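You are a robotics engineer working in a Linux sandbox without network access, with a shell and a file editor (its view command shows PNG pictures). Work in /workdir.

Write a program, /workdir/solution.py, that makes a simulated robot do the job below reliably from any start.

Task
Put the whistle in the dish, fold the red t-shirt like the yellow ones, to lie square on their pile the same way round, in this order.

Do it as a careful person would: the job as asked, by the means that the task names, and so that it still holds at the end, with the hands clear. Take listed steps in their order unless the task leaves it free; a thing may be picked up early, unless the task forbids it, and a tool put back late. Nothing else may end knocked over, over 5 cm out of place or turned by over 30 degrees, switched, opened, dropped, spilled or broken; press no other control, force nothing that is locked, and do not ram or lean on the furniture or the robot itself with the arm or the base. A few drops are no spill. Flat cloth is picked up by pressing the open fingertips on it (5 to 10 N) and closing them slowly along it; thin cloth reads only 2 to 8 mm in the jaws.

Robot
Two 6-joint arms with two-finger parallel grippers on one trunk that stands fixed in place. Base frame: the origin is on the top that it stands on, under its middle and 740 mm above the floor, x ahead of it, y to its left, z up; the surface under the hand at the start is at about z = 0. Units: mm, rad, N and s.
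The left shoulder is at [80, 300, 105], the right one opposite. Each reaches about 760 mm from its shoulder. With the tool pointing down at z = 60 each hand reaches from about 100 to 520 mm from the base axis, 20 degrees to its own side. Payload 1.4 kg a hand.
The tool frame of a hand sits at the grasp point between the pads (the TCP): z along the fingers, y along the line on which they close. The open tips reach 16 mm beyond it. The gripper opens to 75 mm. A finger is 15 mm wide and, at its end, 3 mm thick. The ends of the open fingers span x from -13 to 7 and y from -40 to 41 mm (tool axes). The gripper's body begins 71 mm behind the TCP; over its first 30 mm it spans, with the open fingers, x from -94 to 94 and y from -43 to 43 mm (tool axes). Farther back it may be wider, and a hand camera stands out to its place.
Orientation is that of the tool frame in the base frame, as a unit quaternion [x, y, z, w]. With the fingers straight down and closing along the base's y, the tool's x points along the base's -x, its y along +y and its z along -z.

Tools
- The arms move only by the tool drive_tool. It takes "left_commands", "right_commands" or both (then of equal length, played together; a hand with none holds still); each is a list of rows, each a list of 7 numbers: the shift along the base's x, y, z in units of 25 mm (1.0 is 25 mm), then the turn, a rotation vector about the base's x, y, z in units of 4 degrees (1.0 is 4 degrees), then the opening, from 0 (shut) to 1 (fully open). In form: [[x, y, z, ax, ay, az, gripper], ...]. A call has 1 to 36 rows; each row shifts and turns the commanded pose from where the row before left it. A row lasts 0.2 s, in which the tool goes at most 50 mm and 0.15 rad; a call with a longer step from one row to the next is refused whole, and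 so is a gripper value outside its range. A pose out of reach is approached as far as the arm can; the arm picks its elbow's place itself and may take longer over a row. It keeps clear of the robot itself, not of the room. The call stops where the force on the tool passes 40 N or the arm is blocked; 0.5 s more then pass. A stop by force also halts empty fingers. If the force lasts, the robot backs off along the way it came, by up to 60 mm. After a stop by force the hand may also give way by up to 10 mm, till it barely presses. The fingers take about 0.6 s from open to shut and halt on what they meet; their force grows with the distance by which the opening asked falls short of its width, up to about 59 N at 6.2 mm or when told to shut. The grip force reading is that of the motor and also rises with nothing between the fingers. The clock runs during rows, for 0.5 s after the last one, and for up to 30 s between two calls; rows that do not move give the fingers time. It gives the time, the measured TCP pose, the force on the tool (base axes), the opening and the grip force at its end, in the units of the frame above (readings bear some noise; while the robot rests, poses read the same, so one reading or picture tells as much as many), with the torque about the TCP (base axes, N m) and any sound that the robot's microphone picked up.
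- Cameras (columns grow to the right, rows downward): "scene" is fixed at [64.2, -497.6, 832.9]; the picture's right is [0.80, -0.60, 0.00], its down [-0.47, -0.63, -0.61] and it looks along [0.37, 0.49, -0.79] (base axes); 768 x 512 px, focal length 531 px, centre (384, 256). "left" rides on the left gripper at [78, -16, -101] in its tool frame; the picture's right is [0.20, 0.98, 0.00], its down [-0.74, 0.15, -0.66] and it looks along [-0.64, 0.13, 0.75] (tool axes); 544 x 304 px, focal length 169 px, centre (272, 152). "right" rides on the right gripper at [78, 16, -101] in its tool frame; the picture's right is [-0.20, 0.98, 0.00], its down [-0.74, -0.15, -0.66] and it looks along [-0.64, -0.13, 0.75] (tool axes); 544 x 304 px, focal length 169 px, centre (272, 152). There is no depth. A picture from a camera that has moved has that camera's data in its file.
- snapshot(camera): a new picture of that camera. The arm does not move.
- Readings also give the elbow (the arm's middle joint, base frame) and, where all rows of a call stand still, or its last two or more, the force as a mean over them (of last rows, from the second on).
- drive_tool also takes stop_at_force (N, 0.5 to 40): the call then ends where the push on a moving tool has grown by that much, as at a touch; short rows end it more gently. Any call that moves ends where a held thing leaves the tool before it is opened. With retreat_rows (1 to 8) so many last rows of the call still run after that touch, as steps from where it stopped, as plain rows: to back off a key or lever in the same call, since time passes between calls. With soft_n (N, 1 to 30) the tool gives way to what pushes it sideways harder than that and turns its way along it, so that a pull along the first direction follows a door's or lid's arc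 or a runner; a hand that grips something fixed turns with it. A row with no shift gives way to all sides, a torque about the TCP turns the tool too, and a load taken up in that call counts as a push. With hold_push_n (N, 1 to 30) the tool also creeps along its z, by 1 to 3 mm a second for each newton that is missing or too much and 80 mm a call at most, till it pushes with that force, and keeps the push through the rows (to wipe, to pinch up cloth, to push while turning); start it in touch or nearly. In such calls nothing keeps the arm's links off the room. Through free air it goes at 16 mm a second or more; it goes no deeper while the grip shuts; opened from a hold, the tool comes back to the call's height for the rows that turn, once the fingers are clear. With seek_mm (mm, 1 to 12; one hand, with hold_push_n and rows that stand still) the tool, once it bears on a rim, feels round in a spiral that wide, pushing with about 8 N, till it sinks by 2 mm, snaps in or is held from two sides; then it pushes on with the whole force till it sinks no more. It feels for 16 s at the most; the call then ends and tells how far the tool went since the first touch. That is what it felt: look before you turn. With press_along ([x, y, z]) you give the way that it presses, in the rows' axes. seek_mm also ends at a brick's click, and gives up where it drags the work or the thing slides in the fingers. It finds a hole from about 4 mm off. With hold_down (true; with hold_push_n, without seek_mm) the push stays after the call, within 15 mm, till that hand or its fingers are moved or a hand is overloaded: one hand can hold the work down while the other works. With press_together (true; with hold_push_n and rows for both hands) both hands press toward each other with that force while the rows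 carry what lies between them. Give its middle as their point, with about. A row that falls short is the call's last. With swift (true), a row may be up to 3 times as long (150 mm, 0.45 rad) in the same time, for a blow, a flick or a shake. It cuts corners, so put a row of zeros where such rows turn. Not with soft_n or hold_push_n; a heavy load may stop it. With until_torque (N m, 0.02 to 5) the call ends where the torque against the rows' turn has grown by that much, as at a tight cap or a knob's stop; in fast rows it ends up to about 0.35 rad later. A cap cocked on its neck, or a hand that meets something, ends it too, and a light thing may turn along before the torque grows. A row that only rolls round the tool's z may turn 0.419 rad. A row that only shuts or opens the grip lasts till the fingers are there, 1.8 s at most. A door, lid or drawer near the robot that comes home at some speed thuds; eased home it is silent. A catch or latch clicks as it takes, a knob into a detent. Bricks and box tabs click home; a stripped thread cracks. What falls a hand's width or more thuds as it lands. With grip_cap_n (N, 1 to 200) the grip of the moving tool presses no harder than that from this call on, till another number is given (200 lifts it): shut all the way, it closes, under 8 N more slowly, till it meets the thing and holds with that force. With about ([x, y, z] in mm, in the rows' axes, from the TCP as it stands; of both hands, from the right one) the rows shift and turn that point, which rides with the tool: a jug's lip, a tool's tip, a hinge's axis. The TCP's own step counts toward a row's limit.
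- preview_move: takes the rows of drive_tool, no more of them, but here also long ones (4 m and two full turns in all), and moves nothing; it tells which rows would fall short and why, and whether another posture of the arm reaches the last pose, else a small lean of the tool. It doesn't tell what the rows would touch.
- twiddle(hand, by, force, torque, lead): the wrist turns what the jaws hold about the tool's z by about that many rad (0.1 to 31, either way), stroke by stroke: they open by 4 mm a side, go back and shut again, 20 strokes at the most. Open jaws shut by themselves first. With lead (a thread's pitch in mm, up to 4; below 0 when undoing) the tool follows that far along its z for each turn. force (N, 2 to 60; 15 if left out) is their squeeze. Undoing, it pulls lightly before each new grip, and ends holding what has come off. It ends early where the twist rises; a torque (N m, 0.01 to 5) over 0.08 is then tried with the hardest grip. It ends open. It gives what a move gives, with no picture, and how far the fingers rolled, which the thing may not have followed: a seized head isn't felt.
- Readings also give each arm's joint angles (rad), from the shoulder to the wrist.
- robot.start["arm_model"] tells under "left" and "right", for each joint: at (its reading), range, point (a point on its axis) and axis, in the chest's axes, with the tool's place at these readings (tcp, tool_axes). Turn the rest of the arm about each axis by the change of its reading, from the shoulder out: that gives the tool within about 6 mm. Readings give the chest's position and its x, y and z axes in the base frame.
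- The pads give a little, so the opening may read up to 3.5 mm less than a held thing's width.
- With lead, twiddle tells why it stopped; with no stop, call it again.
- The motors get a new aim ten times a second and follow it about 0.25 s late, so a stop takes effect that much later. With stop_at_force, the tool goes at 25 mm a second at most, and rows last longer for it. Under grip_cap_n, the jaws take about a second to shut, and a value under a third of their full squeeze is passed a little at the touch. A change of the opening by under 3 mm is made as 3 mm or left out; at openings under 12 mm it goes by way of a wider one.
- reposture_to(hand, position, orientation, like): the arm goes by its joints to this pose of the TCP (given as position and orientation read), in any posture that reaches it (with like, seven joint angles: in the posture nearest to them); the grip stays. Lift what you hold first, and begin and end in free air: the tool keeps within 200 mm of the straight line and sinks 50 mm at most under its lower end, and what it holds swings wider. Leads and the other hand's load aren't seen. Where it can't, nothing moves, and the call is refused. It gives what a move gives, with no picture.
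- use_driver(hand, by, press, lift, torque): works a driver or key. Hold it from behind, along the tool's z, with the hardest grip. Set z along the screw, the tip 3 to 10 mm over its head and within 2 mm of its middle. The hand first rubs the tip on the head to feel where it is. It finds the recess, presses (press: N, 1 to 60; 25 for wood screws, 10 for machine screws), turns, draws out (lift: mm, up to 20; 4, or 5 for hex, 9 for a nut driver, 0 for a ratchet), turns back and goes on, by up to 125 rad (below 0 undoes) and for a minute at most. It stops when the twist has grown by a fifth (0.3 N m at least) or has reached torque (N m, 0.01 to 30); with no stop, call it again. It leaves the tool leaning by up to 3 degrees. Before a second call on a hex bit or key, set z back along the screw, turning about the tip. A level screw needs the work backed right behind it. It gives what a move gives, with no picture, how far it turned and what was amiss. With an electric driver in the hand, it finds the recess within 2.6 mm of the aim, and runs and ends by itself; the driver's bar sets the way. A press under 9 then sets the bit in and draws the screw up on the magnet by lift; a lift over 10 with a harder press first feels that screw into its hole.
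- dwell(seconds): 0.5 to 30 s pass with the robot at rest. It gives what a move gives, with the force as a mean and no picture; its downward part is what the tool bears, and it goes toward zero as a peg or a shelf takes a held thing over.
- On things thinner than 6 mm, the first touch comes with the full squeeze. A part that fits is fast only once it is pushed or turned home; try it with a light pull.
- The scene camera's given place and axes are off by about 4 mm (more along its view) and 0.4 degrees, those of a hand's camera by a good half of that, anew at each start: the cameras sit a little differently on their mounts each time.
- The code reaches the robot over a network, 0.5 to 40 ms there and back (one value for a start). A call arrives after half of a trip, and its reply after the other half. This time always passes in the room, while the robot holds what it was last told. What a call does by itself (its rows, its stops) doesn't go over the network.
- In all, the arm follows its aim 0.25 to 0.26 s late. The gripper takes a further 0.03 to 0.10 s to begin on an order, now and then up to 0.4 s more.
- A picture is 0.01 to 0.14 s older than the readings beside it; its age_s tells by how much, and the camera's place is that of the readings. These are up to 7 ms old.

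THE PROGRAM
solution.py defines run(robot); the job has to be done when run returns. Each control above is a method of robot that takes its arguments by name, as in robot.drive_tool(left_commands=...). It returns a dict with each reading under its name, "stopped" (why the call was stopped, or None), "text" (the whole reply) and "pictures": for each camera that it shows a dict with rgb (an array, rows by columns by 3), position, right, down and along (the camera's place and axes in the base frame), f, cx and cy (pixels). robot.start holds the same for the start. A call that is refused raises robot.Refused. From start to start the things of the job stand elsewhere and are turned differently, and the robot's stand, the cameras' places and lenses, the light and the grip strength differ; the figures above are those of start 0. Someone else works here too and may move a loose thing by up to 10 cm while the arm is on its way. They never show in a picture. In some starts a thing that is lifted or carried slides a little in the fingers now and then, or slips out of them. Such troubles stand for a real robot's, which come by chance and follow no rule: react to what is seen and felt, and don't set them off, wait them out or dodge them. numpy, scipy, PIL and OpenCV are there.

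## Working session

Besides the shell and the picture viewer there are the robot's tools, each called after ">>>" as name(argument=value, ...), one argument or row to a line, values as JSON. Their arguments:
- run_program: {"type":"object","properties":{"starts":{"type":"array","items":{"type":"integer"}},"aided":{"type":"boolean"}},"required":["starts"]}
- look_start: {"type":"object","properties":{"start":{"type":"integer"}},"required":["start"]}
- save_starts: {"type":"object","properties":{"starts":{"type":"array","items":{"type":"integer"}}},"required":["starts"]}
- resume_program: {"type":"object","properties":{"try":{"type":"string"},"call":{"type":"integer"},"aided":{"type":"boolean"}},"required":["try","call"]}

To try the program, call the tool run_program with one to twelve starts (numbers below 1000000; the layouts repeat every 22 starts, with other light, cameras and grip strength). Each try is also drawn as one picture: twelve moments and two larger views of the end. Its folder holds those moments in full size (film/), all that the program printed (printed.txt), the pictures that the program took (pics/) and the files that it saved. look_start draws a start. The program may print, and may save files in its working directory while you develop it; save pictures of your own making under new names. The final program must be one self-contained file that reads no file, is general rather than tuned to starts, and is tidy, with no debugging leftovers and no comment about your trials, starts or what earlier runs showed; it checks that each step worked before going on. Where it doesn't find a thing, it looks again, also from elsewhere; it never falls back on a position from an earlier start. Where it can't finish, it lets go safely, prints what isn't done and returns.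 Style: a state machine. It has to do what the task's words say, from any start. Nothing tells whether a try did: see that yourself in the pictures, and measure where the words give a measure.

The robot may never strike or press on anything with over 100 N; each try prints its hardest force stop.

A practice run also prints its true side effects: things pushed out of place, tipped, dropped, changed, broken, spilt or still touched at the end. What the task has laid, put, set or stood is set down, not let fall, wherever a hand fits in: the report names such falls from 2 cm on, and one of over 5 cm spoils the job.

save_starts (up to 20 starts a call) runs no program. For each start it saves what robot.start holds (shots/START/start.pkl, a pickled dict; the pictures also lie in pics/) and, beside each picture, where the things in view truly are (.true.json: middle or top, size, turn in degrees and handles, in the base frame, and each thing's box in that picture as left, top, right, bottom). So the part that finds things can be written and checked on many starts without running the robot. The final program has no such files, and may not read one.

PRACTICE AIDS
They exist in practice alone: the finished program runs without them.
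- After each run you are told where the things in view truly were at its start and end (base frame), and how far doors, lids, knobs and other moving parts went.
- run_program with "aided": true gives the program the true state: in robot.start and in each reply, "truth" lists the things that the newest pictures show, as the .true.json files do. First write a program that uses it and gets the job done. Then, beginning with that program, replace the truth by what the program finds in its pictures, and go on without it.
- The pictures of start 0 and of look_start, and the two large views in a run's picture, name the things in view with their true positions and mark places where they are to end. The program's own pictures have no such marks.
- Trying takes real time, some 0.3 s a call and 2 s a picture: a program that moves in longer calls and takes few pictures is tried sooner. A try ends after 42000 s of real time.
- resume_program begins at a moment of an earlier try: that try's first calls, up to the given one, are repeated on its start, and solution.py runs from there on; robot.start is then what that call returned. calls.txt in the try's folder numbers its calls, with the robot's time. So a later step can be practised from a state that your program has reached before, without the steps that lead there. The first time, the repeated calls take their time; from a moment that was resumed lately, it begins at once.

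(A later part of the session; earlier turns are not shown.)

View /workdir/dev/m0.png

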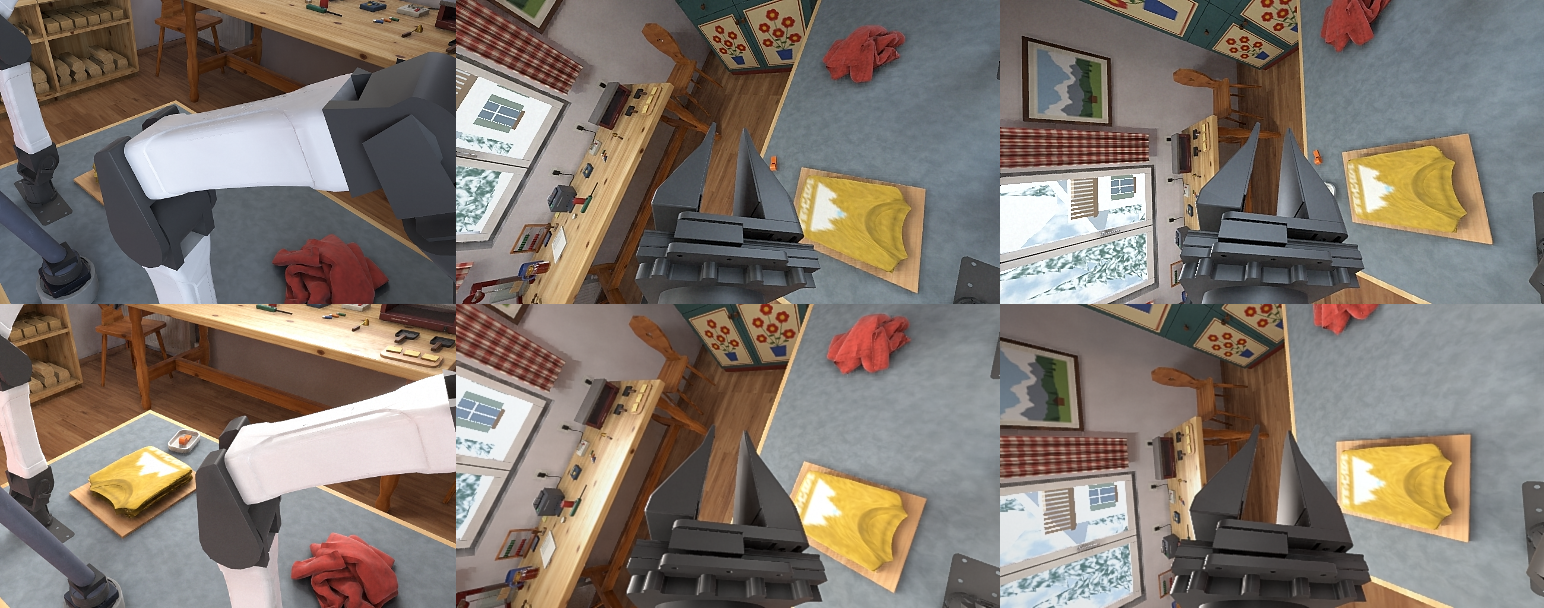

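```bash
cd /workdir && ls -la . src dev && wc -l src/*.py && cat dev/mk.sh && cat src/base.py
```

```text
.:
total 104
drwxr-xr-x  8 agent agent  4096 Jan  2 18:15 .
drwxr-xr-x 22 root  root   4096 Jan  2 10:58 ..
drwxr-xr-x  3 agent agent  4096 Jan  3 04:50 dev
drwxr-xr-x  2 agent agent  4096 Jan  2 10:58 pics
drwxr-xr-x 80 agent agent  4096 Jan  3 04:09 runs
drwxr-xr-x 42 agent agent  4096 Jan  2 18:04 shots
-rw-r--r--  1 agent agent 72385 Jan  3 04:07 solution.py
drwxr-xr-x  2 agent agent  4096 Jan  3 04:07 src
drwxr-xr-x  3 agent agent  4096 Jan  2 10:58 start0

dev:
total 5444
drwxr-xr-x 3 agent agent    4096 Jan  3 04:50 .
drwxr-xr-x 8 agent agent    4096 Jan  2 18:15 ..
-rw-r--r-- 1 agent agent    1036 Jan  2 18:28 armmodel.py
-rw-r--r-- 1 agent agent    2515 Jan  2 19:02 ba.py
-rw-r--r-- 1 agent agent    2414 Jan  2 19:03 ba2.py
-rw-r--r-- 1 agent agent    1744 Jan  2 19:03 ba3.py
-rwxr-xr-x 1 agent agent     233 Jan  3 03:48 brief.sh
-rw-r--r-- 1 agent agent    1273 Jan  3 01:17 cover.py
-rw-r--r-- 1 agent agent     658 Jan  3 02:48 draw.py
-rw-r--r-- 1 agent agent    1791 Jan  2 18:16 exp2.py
-rw-r--r-- 1 agent agent    3680 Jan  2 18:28 exp3.py
-rw-r--r-- 1 agent agent    2764 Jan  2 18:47 exp4.py
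-rw-r--r-- 1 agent agent     116 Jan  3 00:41 exp5.py
-rw-r--r-- 1 agent agent   19319 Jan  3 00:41 exp5lib.py
-rw-r--r-- 1 agent agent    1774 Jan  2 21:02 exp6.py
-rw-r--r-- 1 agent agent     233 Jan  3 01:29 exp7.py
-rw-r--r-- 1 agent agent    2585 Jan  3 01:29 exp7lib.py
-rw-r--r-- 1 agent agent    7065 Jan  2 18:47 explib.py
-rw-r--r-- 1 agent agent    2108 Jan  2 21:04 fitcaps.py
-rw-r--r-- 1 agent agent   22655 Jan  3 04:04 job_038.py
-rw-r--r-- 1 agent agent     377 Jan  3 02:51 lib.py
-rw-r--r-- 1 agent agent    1592 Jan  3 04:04 looks.py
-rw-r--r-- 1 agent agent 1598938 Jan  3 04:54 m0.png
-rw-r--r-- 1 agent agent 2626492 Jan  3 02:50 m1.png
-rwxr-xr-x 1 agent agent     167 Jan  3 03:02 mk.sh
-rw-r--r-- 1 agent agent    4304 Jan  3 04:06 mock.py
-rw-r--r-- 1 agent agent     709 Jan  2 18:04 montage.py
drwxr-xr-x 2 agent agent    4096 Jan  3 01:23 old
-rw-r--r-- 1 agent agent     834 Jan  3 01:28 overlay.py
-rw-r--r-- 1 agent agent     206 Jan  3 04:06 picno.py
-rw-r--r-- 1 agent agent     612 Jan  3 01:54 replay.py
-rwxr-xr-x 1 agent agent     196 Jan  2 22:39 res.sh
-rw-r--r-- 1 agent agent     901 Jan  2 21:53 show.py
-rw-r--r-- 1 agent agent    1221 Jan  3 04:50 stackpics.py
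-rw-r--r-- 1 agent agent    1287 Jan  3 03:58 t_fit.py
-rw-r--r-- 1 agent agent     515 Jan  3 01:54 t_reg.py
-rw-r--r-- 1 agent agent     788 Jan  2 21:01 tops.py
-rw-r--r-- 1 agent agent    3535 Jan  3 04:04 trace.py
-rw-r--r-- 1 agent agent    1333 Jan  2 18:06 util.py
-rw-r--r-- 1 agent agent    1372 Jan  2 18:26 views.py
-rw-r--r-- 1 agent agent    2103 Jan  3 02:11 views2.py
-rw-r--r-- 1 agent agent 1135209 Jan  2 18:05 z.png

src:
total 88
drwxr-xr-x 2 agent agent  4096 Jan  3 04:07 .
drwxr-xr-x 8 agent agent  4096 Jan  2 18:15 ..
-rw-r--r-- 1 agent agent  5267 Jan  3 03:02 base.py
-rw-r--r-- 1 agent agent 24817 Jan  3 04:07 job.py
-rw-r--r-- 1 agent agent  7164 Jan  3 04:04 motion.py
-rw-r--r-- 1 agent agent  8938 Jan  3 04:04 plan.py
-rw-r--r-- 1 agent agent  7810 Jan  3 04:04 shirt.py
-rw-r--r-- 1 agent agent  2769 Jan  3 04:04 things.py
-rw-r--r-- 1 agent agent 11049 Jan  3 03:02 vision.py
  133 src/base.py
  480 src/job.py
  142 src/motion.py
  164 src/plan.py
  147 src/shirt.py
   59 src/things.py
  219 src/vision.py
 1344 total
#!/bin/bash
cd /workdir; cat src/base.py src/plan.py src/motion.py src/vision.py src/things.py src/shirt.py src/job.py dev/armmodel.py dev/trace.py "$@" > solution.py
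import itertools
from collections import namedtuple

import cv2
import numpy as np
from scipy import ndimage, optimize
from scipy.spatial.transform import Rotation

HANDS = ("left", "right")
UP = np.array([0.0, 0.0, 1.0])
OPEN_MM = 75.0


def vec(*values):
    return np.array(values, float)


def at_height(point, z):
    return vec(point[0], point[1], z)


def norm(v):
    return np.linalg.norm(v, axis=-1)


def unit(v):
    return np.asarray(v, float) / max(norm(v), 1e-9)


def heading(angle):
    return np.stack([np.cos(angle), np.sin(angle), np.zeros_like(angle, float)], axis=-1)


def bearing(v):
    return np.arctan2(v[..., 1], v[..., 0])


def wrap(angle, period=2 * np.pi):
    return (angle + period / 2) % period - period / 2


def other(hand):
    return "left" if hand == "right" else "right"


def turn(rotvec):
    return Rotation.from_rotvec(rotvec).as_matrix()


def turn_between(r0, r1):
    return Rotation.from_matrix(r1 @ r0.T).as_rotvec()


def tool_frame(azimuth, lean=0.0):
    """Fingers down, leaning toward the azimuth and closing across it."""
    angles = np.stack(np.broadcast_arrays(azimuth, np.pi - lean), axis=-1)
    return Rotation.from_euler("ZY", angles).as_matrix()


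def gap(centres, radii, other_centres, other_radii):
    """Least distance between two sets of balls; leading axes are kept."""
    distances = norm(centres[..., :, None, :] - other_centres[..., None, :, :])
    return (distances - radii[:, None] - other_radii).min(axis=(-1, -2))


class Kinematics:
    """One arm: yaw, three parallel pitch joints, wrist swing and tool roll. Takes stacks of poses."""

    UPPER, FORE, WRIST, BEND = 264.0, 252.2, 74.0, 0.2402
    SHOULDER = (20.0, 105.0)
    TOOL = vec(44.0, 0.0, 166.3)
    RADII = vec(45, 45, 51, 55, 55, 55, 55, 45, 52, 52, 52, 52, 48, 58, 42, 28, 28, 28, 28, 26, 22, 32, 12)

    def __init__(self, hand, model):
        self.sign = -1.0 if hand == "left" else 1.0
        self.base = at_height(model["point"][0], 0.0)
        limits = np.delete(np.array(model["range"]), 2, axis=0)
        limits[0] = np.sort(self.sign * limits[0])
        limits[2, 0] = self.BEND + 0.4
        limits[4] -= np.pi / 2
        self.low, self.high = limits.T
        self.hand_balls = np.array([[-48, 0, -108]] + [[x, y, -72] for x in (-60, -25) for y in (-42, 42)]
                                   + [[86, 17 * self.sign, -110], [35, 8 * self.sign, -115], [-15, 0, -35], [0, 0, 4]])

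    def from_readings(self, angles):
        q = np.delete(np.array(angles, float), 2)
        q[4] -= np.pi / 2
        q[[0, 4, 5]] *= self.sign
        return q

    def links(self, q):
        """Shoulder, elbow, wrist, swing joint and TCP, and the tool's axes."""
        yaw, lift, elbow, wrist, swing, roll = np.moveaxis(q, -1, 0)
        out = heading(yaw)
        points = [self.base + self.SHOULDER[0] * out + self.SHOULDER[1] * UP]
        pitches = (lift, lift + elbow - self.BEND, lift + elbow + wrist)
        for length, pitch in zip((self.UPPER, self.FORE, self.WRIST), pitches):
            points.append(points[-1] + length * (np.sin(pitch)[..., None] * out + np.cos(pitch)[..., None] * UP))
        axes = (turn(yaw[..., None] * UP)
                @ Rotation.from_euler("YXZ", np.stack([pitches[2], swing, roll], axis=-1)).as_matrix())
        return points + [points[-1] + axes @ self.TOOL], axes

    def forward(self, q):
        points, axes = self.links(q)
        return points[-1], axes

    def inverse(self, position, axes):
        """Joint angles for a pose, and their least margin to the limits (< 0: out of reach)."""
        swing = position - axes @ self.TOOL - self.base
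        yaw = bearing(swing)
        out = np.einsum("...i,...ij->...j", heading(yaw), axes)
        side = np.einsum("...i,...ij->...j", heading(yaw + np.pi / 2), axes)
        pitch = wrap(np.arctan2(out[..., 2], axes[..., 2, 2]) - 0.75 * np.pi) + 0.75 * np.pi
        r = norm(swing[..., :2]) - self.SHOULDER[0] - self.WRIST * np.sin(pitch)
        z = swing[..., 2] - self.SHOULDER[1] - self.WRIST * np.cos(pitch)
        cosine = (r * r + z * z - self.UPPER ** 2 - self.FORE ** 2) / (2 * self.UPPER * self.FORE)
        elbow = np.arccos(np.clip(cosine, -1, 1))
        lift = np.arctan2(r, z) - np.arctan2(self.FORE * np.sin(elbow), self.UPPER + self.FORE * np.cos(elbow))
        q = np.stack([yaw, lift, elbow + self.BEND, pitch - lift - elbow - self.BEND,
                      -np.arcsin(np.clip(side[..., 2], -1, 1)), np.arctan2(side[..., 0], side[..., 1])], axis=-1)
        return q, np.minimum(q - self.low, self.high - q).min(axis=-1) - np.maximum(cosine - 1, 0)

    def azimuth(self, position):
        return bearing(position - self.base)

    def balls(self, q):
        """Centres of balls of RADII that stand for the arm, from its base to the fingertips."""
        (shoulder, elbow, wrist, swing, tcp), axes = self.links(q)
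        shares = (0.2, 0.4, 0.6, 0.8, 1.0)
        return np.stack([0 * tcp + self.base + z * UP for z in (30, 65)] + [shoulder]
                        + [shoulder + s * (elbow - shoulder) for s in shares]
                        + [elbow + s * (wrist - elbow) for s in shares]
                        + [swing] + [tcp + axes @ ball for ball in self.hand_balls], axis=-2)
```

```bash
cd /workdir && cat src/job.py
```

```text
X, Y = vec(1, 0, 0), vec(0, 1, 0)
LOOKOUTS = ({"left": vec(0.19, 0.05, 0.91, 1.38, 0.93, -1.7), "right": vec(-1.25, -0.16, 1.25, 1.38, -0.39, 1.66)},
            {"left": vec(-0.3, -0.2, 1.1, 1.38, 0.5, -1.5), "right": vec(-0.26, -0.23, 1.18, 1.31, 0.09, 1.72)},
            {"left": vec(0.75, -0.2, 1.1, 1.38, 0.3, -1.6), "right": vec(-1.6, -0.3, 1.3, 1.38, -0.2, 1.6)})
FOLD_U = 92.0

# A way to hang the shirt from two spots and lay it out again. length: between the hands, at most;
# drop: how far it hangs down; overhang: how far it reaches past the left hand; flap: what the right hand turns over.
Lay = namedtuple("Lay", "name spots length drop overhang flap", defaults=(0,))


class Job:
    """The state machine. Each state is a method that returns the name of the next one."""

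    def __init__(self, robot):
        self.robot = robot
        self.arms = Arms(robot)
        self.plan = self.arms.plan
        self.eyes = Eyes(self.arms)
        self.pile = self.dish = self.whistle = self.held = self.cloth = self.fit = self.choice = None
        self.front = 0.0
        self.history = []
        self.failures = 0
        self.whistle_done = self.shirt_done = False

    def run(self):
        state = "survey"
        for _ in range(MAX_STATES):
            log("STATE", state)
            try:
                state = getattr(self, state)()
            except (Stuck, self.robot.Refused) as trouble:
                log("TROUBLE", trouble)
                self.failures += 1
                state = self.recover()
            if state == "done" or self.failures > 10:
                break
        self.let_go()
        if not self.whistle_done:
            print("Not done: the whistle is not in the dish.")
        if not self.shirt_done:
            print("Not done: the red t-shirt does not lie neatly folded on the pile.")

    def recover(self):
        if self.held and self.arms.width("left") > 10 and self.failures < 6:
            return "place_whistle"
        self.let_go()
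        return "inspect" if self.whistle_done else "find_whistle" if self.pile else "survey"

    # ---- Looking

    def look(self, lookout=0):
        self.arms.travel({h: Pose(*self.arms.kin[h].forward(q), 0.0 if h == "left" and self.held else 0.3)
                          for h, q in LOOKOUTS[lookout].items()})
        pictures = []
        for camera in ("scene",) + HANDS:
            pictures.append(self.eyes.picture(camera))
            self.eyes.learn(pictures[-1])
        return pictures

    def table(self):
        return TABLE.points[..., 0] < self.front - 12

    def free_table(self):
        return self.table() & ~self.pile.holds(TABLE.points, 40)

    def search(self, find, area, pictures):
        """Find a thing, with more pictures from other places where need be."""
        thing = find(pictures, area)
        for lookout in range(1, len(LOOKOUTS)):
            if thing is None:
                more = self.look(lookout)
                pictures = pictures + more
                thing = find(pictures, area) or find(more, area) or find(more[1:], area)
        if thing is None:
            raise Stuck("a thing is not in sight")
        return thing

    def keep_off(self):
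        self.plan.blocks = [self.pile._replace(half=self.pile.half + 12, top=PILE_TOP + 5), self.dish]

    def left_limit(self):
        """How far to the left the shirt may be spread."""
        return min(self.pile.corners()[:, 1].min() - 45, self.dish.corners()[:, 1].min() - 25, 60)

    def survey(self):
        self.eyes.learn(self.eyes.picture("scene"))
        pictures = self.look()
        self.front = front_edge(pictures)
        self.pile = self.search(find_pile, self.table(), pictures)
        log("pile", self.pile, "front", self.front)
        return "find_whistle"

    # ---- Moving

    def reading(self, hand, point):
        """What the hand's position reads when it truly is at this point."""
        return point - self.eyes.error(hand, point)

    def stop(self, points, azimuths, tips=None):
        return {h: Pose(self.reading(h, p), self.plan.easy(h, p, azimuths[h], (tips or {}).get(h, 0)), 0.0)
                for h, p in points.items()}

    def let_go(self):
        """Lower what the hands may hold, open them and lift them clear."""
        arms = self.arms
        for hand in HANDS:
            try:
                arms.settle([hand])
                pose = arms.aim[hand]
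                if pose.grip == 0 and arms.width(hand) > 1 and pose.position[2] > 50:
                    point = at_height(self.whistle.centre, 22) if self.held else at_height(pose.position, 40)
                    if not self.held and any(block.holds(point, 60) for block in self.plan.blocks):
                        point = vec(330, self.left_limit() - (60 if hand == "left" else 220), 40)
                    low = self.stop({hand: point}, {hand: arms.kin[hand].azimuth(point)})[hand]
                    middle = low._replace(position=at_height(low.position, max(pose.position[2] * 0.7, 140)))
                    arms.move(*self.plan.track({hand: pose}, [{hand: middle}, {hand: low}]), by_joints=True)
                if arms.aim[hand].position[2] < 150 or arms.grip[hand] == 0:
                    arms.release([hand], 0.45)
            except (Stuck, self.robot.Refused) as trouble:
                log("TROUBLE in let_go", trouble)
        self.held = None

    # ---- The whistle

    def close_look(self, find, thing, grip, distance):
        """Hover by a thing with the left hand until its camera shows the thing where it was expected."""
        for _ in range(4):
            point = self.reading("left", thing.centre) + 24 * UP
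            axes = self.plan.astride("left", point, thing.yaw, self.held and self.held.axes)
            self.arms.hover({"left": Pose(point - axes @ vec(18, 0, distance), axes, grip)}, 0, 50)
            area = self.free_table() & (norm(TABLE.points - thing.centre) < 190)
            pictures = [self.eyes.picture("left")]
            found = find(pictures, area) or find(pictures + [self.eyes.picture("scene")], area)
            log("close", thing, found)
            if found and norm(found.centre - thing.centre) < 25 and abs(wrap(found.yaw - thing.yaw, np.pi)) < 0.35:
                return found
            before, thing = thing, found or self.search(find, self.free_table(), self.look())
            if not found and norm(thing.centre - before.centre) < 12:
                return thing
        raise Stuck("a thing does not stay put")

    def touch_down(self, thing, z, grip):
        """Lower the left hand over a thing to this height, and on until it touches."""
        point = thing.centre - self.eyes.error("left", self.arms.pose("left").position) + z * UP
        pose = Pose(point, self.plan.astride("left", point, thing.yaw, self.held and self.held.axes), grip)
        self.arms.hover({"left": pose}, 42, 50)
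        self.arms.move({"left": pose._replace(position=point + 5 * UP)}, pace=(10, 0.14))
        self.arms.play([{"left": self.arms.aim["left"]}] * 7, hold_push_n=3, press_along=[0, 0, -1])
        self.arms.settle(["left"], 6.0)

    def find_whistle(self):
        pictures = self.look()
        self.dish = self.search(find_dish, self.free_table(), pictures)
        self.whistle = self.search(find_whistle, self.free_table(), pictures)
        self.keep_off()
        log("whistle", self.whistle, "dish", self.dish)
        self.whistle_done = self.dish.holds(self.whistle.centre, -18)
        if not self.whistle_done:
            return "pick_whistle"
        self.failures = 0
        return "inspect"

    def pick_whistle(self):
        arms = self.arms
        self.whistle = self.close_look(find_whistle, self.whistle, 0.65, 95)
        self.touch_down(self.whistle, 16, 0.65)
        arms.move(arms.shifted(["left"], 3 * UP))
        arms.play([{"left": arms.aim["left"]._replace(grip=0.0)}], grip_cap_n=20)
        if not 10 < arms.width("left") < 30:
            arms.release(["left"], 0.65)
            raise Stuck("the whistle is not in the jaws")
        self.held = arms.pose("left")
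        arms.move(arms.shifted(["left"], 35 * UP), pace=(20, 0.14))
        return "place_whistle"

    def place_whistle(self):
        self.dish = self.close_look(find_dish, self.dish, 0.0, 150)
        self.arms.check_hold(["left"])
        self.touch_down(self.dish, self.held.position[2] + 4, 0.0)
        self.held = None
        self.arms.release(["left"], 0.42)
        return "find_whistle"

    # ---- Spreading the shirt

    def inspect(self):
        """Look at the shirt and choose the next step."""
        pictures = self.look()
        self.pile = find_pile(pictures, self.table()) or self.pile
        self.dish = find_dish(pictures, self.free_table()) or self.dish
        self.keep_off()
        self.cloth = Cloth(View(pictures, 6))
        for lookout in range(1, len(LOOKOUTS)):
            if self.cloth.hidden > 0.06:
                pictures += self.look(lookout)
                self.cloth = Cloth(View(pictures, 6))
        self.fit = max((Fit(self.cloth, shape) for shape in SHAPES), key=lambda fit: fit.score)
        last = self.history[-1] if self.history and self.failures < 3 else None
        dump(self, pictures)
        if last == "stack":
            log("ON PILE", footprint(pictures, "red", (PILE_TOP + 4, PILE_TOP + 16), self.table()), self.pile)
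            return "done"
        if last == "second side" and self.strip():
            return "stack"
        if last == "first side" and self.half_folded():
            return "fold_second_side"
        if len(self.history) >= MAX_ACTIONS:
            return "done"
        for self.choice in self.lays():
            if self.can_lay(self.choice):
                return "lay"
        return "drag_out"

    def did(self, name):
        self.history.append(name)
        self.failures = 0
        return "inspect"

    def spot(self, edge, inward=None, depth=27, **how):
        inward = self.cloth.inward(edge) if inward is None else inward
        return Spot.edge(edge + (depth + 4 * self.failures) * inward, bearing(inward), **how)

    def corner(self, place, outward):
        """The spot for the cloth's corner near a place of the fitted shape."""
        return self.spot(self.cloth.extreme(self.fit.rotation @ unit((*outward, 0)), self.fit.place(vec(*place, 0))))

    def edge(self, place):
        return self.spot(self.cloth.nearest_edge(self.fit.place(vec(*place, 0))))

    def hem_corner(self):
        """The spot for the far hem corner, taken from the side."""
        return self.spot(self.cloth.nearest_edge(self.fit.place(vec(150, 24, 0))), -self.fit.rotation[:, 0], 24,
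                         play=0.3, tilt=0.15)

    def lays(self):
        """Ways to go on from how the shirt lies, the best first."""
        fit, cloth, history = self.fit, self.cloth, self.history
        shape = fit.shape if fit.score > 0.4 and self.failures < 3 else None

        def spots(left, right):
            return {"left": left, "right": right}

        if shape is SIDEWAYS and cloth.face_up and fit.score > 0.72:
            hold = spots(Spot.pinch(fit.place(vec(FOLD_U, 378, 0)), bearing(fit.rotation[:, 0]), 0.3), self.hem_corner())
            yield Lay("first side", hold, (hold["left"].point - hold["right"].point) @ fit.rotation[:, 1] + 6, 340, 85, 34)
        if shape is SIDEWAYS and history[-4:] != ["side"] * 4:
            for place in ((120, 392), (90, 408)):
                yield Lay("side", spots(self.edge(place), self.corner((150, 0), (1, -1))), 375, 355, 65)
        if shape is HEM_RIGHT:
            for place in ((268, 295), (255, 325), (240, 355)):
                yield Lay("side", spots(self.edge(place), self.corner((0, 0), (-0.3, -1))), 390, 345, 60)
        if shape is BY_SLEEVES:
            yield Lay("diagonal", spots(self.corner((0, 238), (-0.2, 1)), self.corner((335, -150), (1, -1))), 480, 295, 30)
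        if shape is HEM_LEFT:
            yield Lay("sleeves", spots(self.corner((285, -130), (1, 1)), self.corner((0, -490), (-0.5, -1))), 480, 335, 30)
        if history[-2:] == ["drag"] * 2 and self.failures < 3:
            left, right = cloth.ends()
            if norm(left - right) > 400:
                yield Lay("ends", spots(self.spot(left), self.spot(right)), 480, 330, 30)

    def lay_ends(self, lay, length):
        """Where the hands come down."""
        y = min(self.left_limit() - lay.overhang, -65 if lay.flap else np.inf)
        x = 60 + np.sqrt(max(120 ** 2 - (y - length + 300) ** 2, 68 ** 2))
        return {"left": vec(x, y, 30), "right": vec(x, y - length, 30 + lay.flap)}

    def within_reach(self, hand, point):
        """The point, drawn in along x as far as the arm needs."""
        offset = point - self.arms.kin[hand].base - 105 * UP
        return point - X * max(offset[0] - np.sqrt(max(695 ** 2 - offset[1] ** 2 - offset[2] ** 2, 100 ** 2)), 0)

    def plan_lift(self, lay):
        spots = {h: s._replace(point=self.reading(h, s.point)) for h, s in lay.spots.items()}
        span = lay.spots["left"].point - lay.spots["right"].point
        swing = wrap(np.pi / 2 - bearing(span))
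        ends = self.lay_ends(lay, lay.length)
        slack = max(lay.length - norm(span), 0) / 2
        tops = {h: vec(410, ends[h][1] + sign * slack, ends[h][2] + lay.drop + 45) for h, sign in zip(HANDS, (-1, 1))}
        grasps, cost = self.plan.grasps(spots, {h: (tops[h], swing) for h in HANDS})
        stops = self.plan.track({h: g.pose for h, g in grasps.items()}, [
            self.stop({h: at_height(lay.spots[h].point * (1 - s) + tops[h] * s, 30 + (tops[h][2] - 30) * rise) for h in HANDS},
                      {h: grasps[h].azimuth + swing * s for h in HANDS})
            for s, rise in ((0.02, 0.1), (0.15, 0.35), (0.35, 0.6), (0.55, 0.8), (0.8, 0.95), (1, 1))])
        return grasps, stops, {h: grasps[h].azimuth + swing for h in HANDS}, cost + self.plan.risk(stops)

    def can_lay(self, lay):
        if any(spot.point[0] > self.front - 20 for spot in lay.spots.values()):
            return False
        try:
            cost = self.plan_lift(lay)[-1]
        except Stuck:
            cost = np.inf
        log("option", lay.name, [s.point.round()[:2] for s in lay.spots.values()], round(cost, 2))
        return cost < 3.5

    def grasp(self, grasps, height=60):
        """Hover, correct the aim by the hands' cameras, make sure that the shirt still lies there, and take it."""
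        aimed = {h: self.eyes.error(h, at_height(g.pose.position, 0)) for h, g in grasps.items()}
        self.arms.hover({h: g.pose for h, g in grasps.items()}, height)
        for hand, grasp in grasps.items():
            view = View([self.eyes.picture(hand)], 6)
            near = view.seen & (norm(TABLE.points - grasp.pose.position) < 130) & (np.abs(self.cloth.depth) > 22)
            wrong = near & (view.red != self.cloth.mask) & ~TABLE.grown(self.cloth.print, 15)
            shift = aimed[hand] - self.eyes.error(hand, self.arms.pose(hand).position)
            log("  aim", hand, shift.round(), "wrong", round(wrong.sum() / max(near.sum(), 1), 2), near.sum())
            if wrong.sum() > 0.25 * near.sum() > 50 and not self.failures:
                raise Stuck("the shirt has moved")
            grasps[hand] = grasp._replace(pose=grasp.pose._replace(position=grasp.pose.position + shift))
        self.arms.take(grasps)

    def lift(self, stops, pace):
        self.arms.play(self.arms.path(stops[0], by_joints=True), slack=80)
        self.arms.settle(stops[0])
        self.arms.move(*stops[1:], pace=pace, by_joints=True)
        self.arms.check_hold(stops[0])

    def span(self):
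        left, right = (self.arms.pose(h).position for h in HANDS)
        return norm(left + self.eyes.error("left", left) - right - self.eyes.error("right", right))

    def stretch(self, length):
        """Part the hands until the cloth is taut or this long. Returns how far apart they can be."""
        arms = self.arms
        while (before := self.span()) < length - 8:
            step = min((length - before) / 2, 13)
            arms.move({h: arms.aim[h]._replace(position=arms.aim[h].position + sign * step * Y)
                       for h, sign in zip(HANDS, (1, -1))})
            pull = (arms.read("right", "force") - arms.read("left", "force"))[1] / 2
            if pull > 8 or self.span() - before < 2 or (pull > 2.4 and self.span() - before < 1.5 * step):
                return self.span() - 8
        return min(self.span(), length)

    def lay(self):
        """Hang the shirt from two points and draw it toward the robot while it comes down."""
        arms, lay = self.arms, self.choice
        grasps, stops, azimuths, _ = self.plan_lift(lay)
        self.grasp(grasps)
        self.lift(stops, (70, 0.25))
        length = lay.length if lay.flap else self.stretch(lay.length)
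        ends = self.lay_ends(lay, length)
        x = min(self.within_reach(h, p + vec(lay.drop + 70, 0, lay.drop + 30))[0] for h, p in ends.items())
        rise = vec(min(x, self.front + 30) - ends["left"][0], 0, lay.drop + 30)
        log("lay", length, ends, rise)
        stops = [self.stop({h: p + rise * s for h, p in ends.items()}, azimuths) for s in (1, 0.75, 0.5, 0.25, 0)]
        if lay.flap:
            stops += [self.stop({**ends, "right": ends["right"] + vec((lay.flap + 15) * np.sin(a), 0, lay.flap * (np.cos(a) - 1))},
                                azimuths, {"right": 0.4 * a * Y}) for a in (0.8, 1.57)]
        stops = self.plan.track(arms.aim, stops)
        rows = arms.path(stops[0], pace=(48, 0.2), by_joints=True)
        rows += rows[-1:] * 4
        arms.play(rows + arms.through(stops[1:], rows[-1], pace=(55, 0.22), by_joints=True))
        arms.check_hold(HANDS)
        arms.release(HANDS)
        return self.did(lay.name)

    def drag_out(self):
        """Lift the shirt by one point and lay it out in a line, so that a far corner comes to its end."""
        arms, cloth = self.arms, self.cloth
        if self.history and self.failures % 3 < 2:
            spot = self.spot(cloth.ends()[1], play=1.0)
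        else:
            inner = TABLE.points[cloth.depth > min(28, cloth.depth.max() - 5)]
            inner = inner[inner[:, 0] < max(self.front - 60, inner[:, 0].min() + 5)]
            spot = Spot.pinch(inner[norm(inner - cloth.extreme(heading(2.0 * (len(self.history) + self.failures) - 1.5))).argmin()])
        end = vec(330, self.left_limit() - 45, 40)
        top = end + vec(0, -520, 520)
        grasps, _ = self.plan.grasps({"right": spot._replace(point=self.reading("right", spot.point))}, {"right": (top, 0)})
        azimuth = {"right": grasps["right"].azimuth}
        up = [at_height(spot.point * (1 - s) + top * s, z) for s, z in ((0, 80), (0.1, 220), (0.4, 400), (1, top[2]))]
        stops = self.plan.track({"right": grasps["right"].pose}, [
            self.stop({"right": p}, azimuth) for p in up + [top + (end - top) * s for s in (0.25, 0.5, 0.75, 1)]])
        self.grasp(grasps, 100)
        self.lift(stops[:4], (90, 0.28))
        arms.move(*stops[4:], pace=(65, 0.25), by_joints=True)
        arms.check_hold(["right"])
        arms.release(["right"], 0.45)
        return self.did("drag")

    # ---- Folding

    def first_fold(self):
        """A point of the folded edge, the direction across the shirt, and how far in the collar's middle lies."""
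        fit = self.fit
        near = [self.cloth.extreme(-fit.rotation[:, 0], fit.place(vec(-FOLD_U, v, 0)), 60) for v in (50, 340)]
        across = np.cross(unit(near[1] - near[0]), UP)
        return near[0], across, (fit.place(vec(0, 412, 0)) - near[0]) @ across

    def half_folded(self):
        if self.fit.shape is not SIDEWAYS or self.cloth.face_up:
            return False
        edge, across, collar = self.first_fold()
        hem = (self.fit.place(vec(150, 0, 0)) - edge) @ across
        log("half", collar, hem, self.cloth.area)
        return self.fit.score > 0.68 and abs(collar - FOLD_U) < 25 and abs(hem - 150 - FOLD_U) < 35

    def fold_second_side(self):
        """Turn the far sleeve and hem corner over, like the page of a book."""
        arms, fit = self.arms, self.fit
        edge, across, collar = self.first_fold()
        width = np.clip(2 * collar, 172, 190)
        spots = {"left": Spot.pinch(fit.place(vec(205, 300, 0)), bearing(across), 0.4), "right": self.hem_corner()}
        goals = {h: s.point - 2 * across * ((s.point - edge) @ across - width) for h, s in spots.items()}
        goals["right"] -= 10 * across
        grasps, cost = self.plan.grasps({h: s._replace(point=self.reading(h, s.point)) for h, s in spots.items()},
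                                        {h: (p, 0) for h, p in goals.items()})
        log("page", edge, [s.point.round() for s in spots.values()], goals, cost)
        stops = self.plan.track({h: g.pose for h, g in grasps.items()}, [
            self.stop({h: s.point + (goals[h] - s.point) * (1 - np.cos(a)) / 2
                       + (26 + 0.45 * norm(goals[h] - s.point) * np.sin(a)) * UP for h, s in spots.items()},
                      {h: g.azimuth for h, g in grasps.items()},
                      dict.fromkeys(HANDS, np.cross(across, UP) * 0.7 * min(a / 2.6, 1)))
            for a in np.linspace(0, np.pi, 7)[1:]])
        self.grasp(grasps)
        self.lift(stops, (35, 0.2))
        arms.release(HANDS)
        return self.did("second side")

    def strip(self):
        box = TABLE.rectangle(self.cloth.mask)
        log("strip", box, self.cloth.area / 4 / box.half.prod())
        return 195 < box.half[0] < 230 and 80 < box.half[1] < 115 and self.cloth.area > 0.8 * 4 * box.half.prod()

    def stack(self):
        """Lift the strip by its shoulders, lay its lower half on the pile and bring the upper half back over it."""
        arms, cloth, pile = self.arms, self.cloth, self.pile
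        box = TABLE.rectangle(cloth.mask)
        along = heading(box.yaw) * np.sign(heading(box.yaw)[1])
        across = np.cross(along, UP)
        free = 46
        hang = 2 * box.half[0] - free
        middle = box.centre + (box.half[0] - free) * along
        row = cloth.points[np.abs((cloth.points - middle) @ along + 25) < 15] @ across
        middle += across * ((row.min() + row.max()) / 2 - middle @ across)
        half = np.ptp(row) / 2 - 20
        spots = {h: Spot.edge(middle + sign * half * across, bearing(-along - 0.45 * sign * across), 0.4, 0.5)
                 for h, sign in zip(HANDS, (-1, 1))}
        out, side = heading(pile.yaw), heading(pile.yaw + np.pi / 2)
        begin = bearing(-across)
        swing = wrap(bearing(side) - begin)
        grasps, cost = self.plan.grasps({h: s._replace(point=self.reading(h, s.point)) for h, s in spots.items()},
                                        {h: (pile.centre + sign * half * side, swing) for h, sign in zip(HANDS, (1, -1))})
        log("stack", [s.point.round() for s in spots.values()], hang, cost)

        def both(centre, share=1.0, tip=0.0):
            return self.stop({h: centre + sign * (half + 3) * heading(begin + swing * share) for h, sign in zip(HANDS, (1, -1))},
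                             {h: g.azimuth + swing * share for h, g in grasps.items()}, dict.fromkeys(HANDS, -side * tip))

        def over(s, z):
            return pile.centre + s * out + (pile.top + z) * UP

        top, first = middle - 110 * along + (hang + pile.top + 40) * UP, -55
        far, last = over(first + 225, hang - 200), over(free - 119, 36)
        up = [both(middle + (top - middle) * s + 20 * (1 - s) * UP, 0) for s in (0.1, 0.3, 0.5, 0.75, 1)]
        go = [both(top + (over(first + 70, hang + 45) - top) * s, min(1.25 * s, 1)) for s in (0.2, 0.4, 0.6, 0.8, 1)]
        go += [both(over(first + 30, hang + 40)), both(over(first, hang + 32))]
        down = [both(over(first + 10 + 215 * s, hang + 5 - 205 * s)) for s in np.linspace(0, 1, 6)]
        back = [both(far + (last - far) * s + 25 * np.sin(np.pi * s) * UP, 1, 0.5 * s) for s in np.linspace(0.2, 1, 5)]
        stops = self.plan.track({h: g.pose for h, g in grasps.items()}, up + go + down + back)
        self.grasp(grasps)
        self.lift(stops[:5], (45, 0.2))
        arms.move(*stops[5:12], pace=(30, 0.2), by_joints=True)
        arms.check_hold(HANDS)
        self.robot.dwell(seconds=0.5)
        for camera in ("scene",) + HANDS:
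            self.robot.snapshot(camera=camera)
        arms.move(*stops[12:18], pace=(35, 0.2), by_joints=True)
        for camera in ("scene",) + HANDS:
            self.robot.snapshot(camera=camera)
        arms.move(*stops[18:], pace=(35, 0.2), by_joints=True)
        for camera in ("scene",) + HANDS:
            self.robot.snapshot(camera=camera)
        arms.release(HANDS)
        return self.did("stack")


def run(robot):
    Job(Traced(robot)).run()
```

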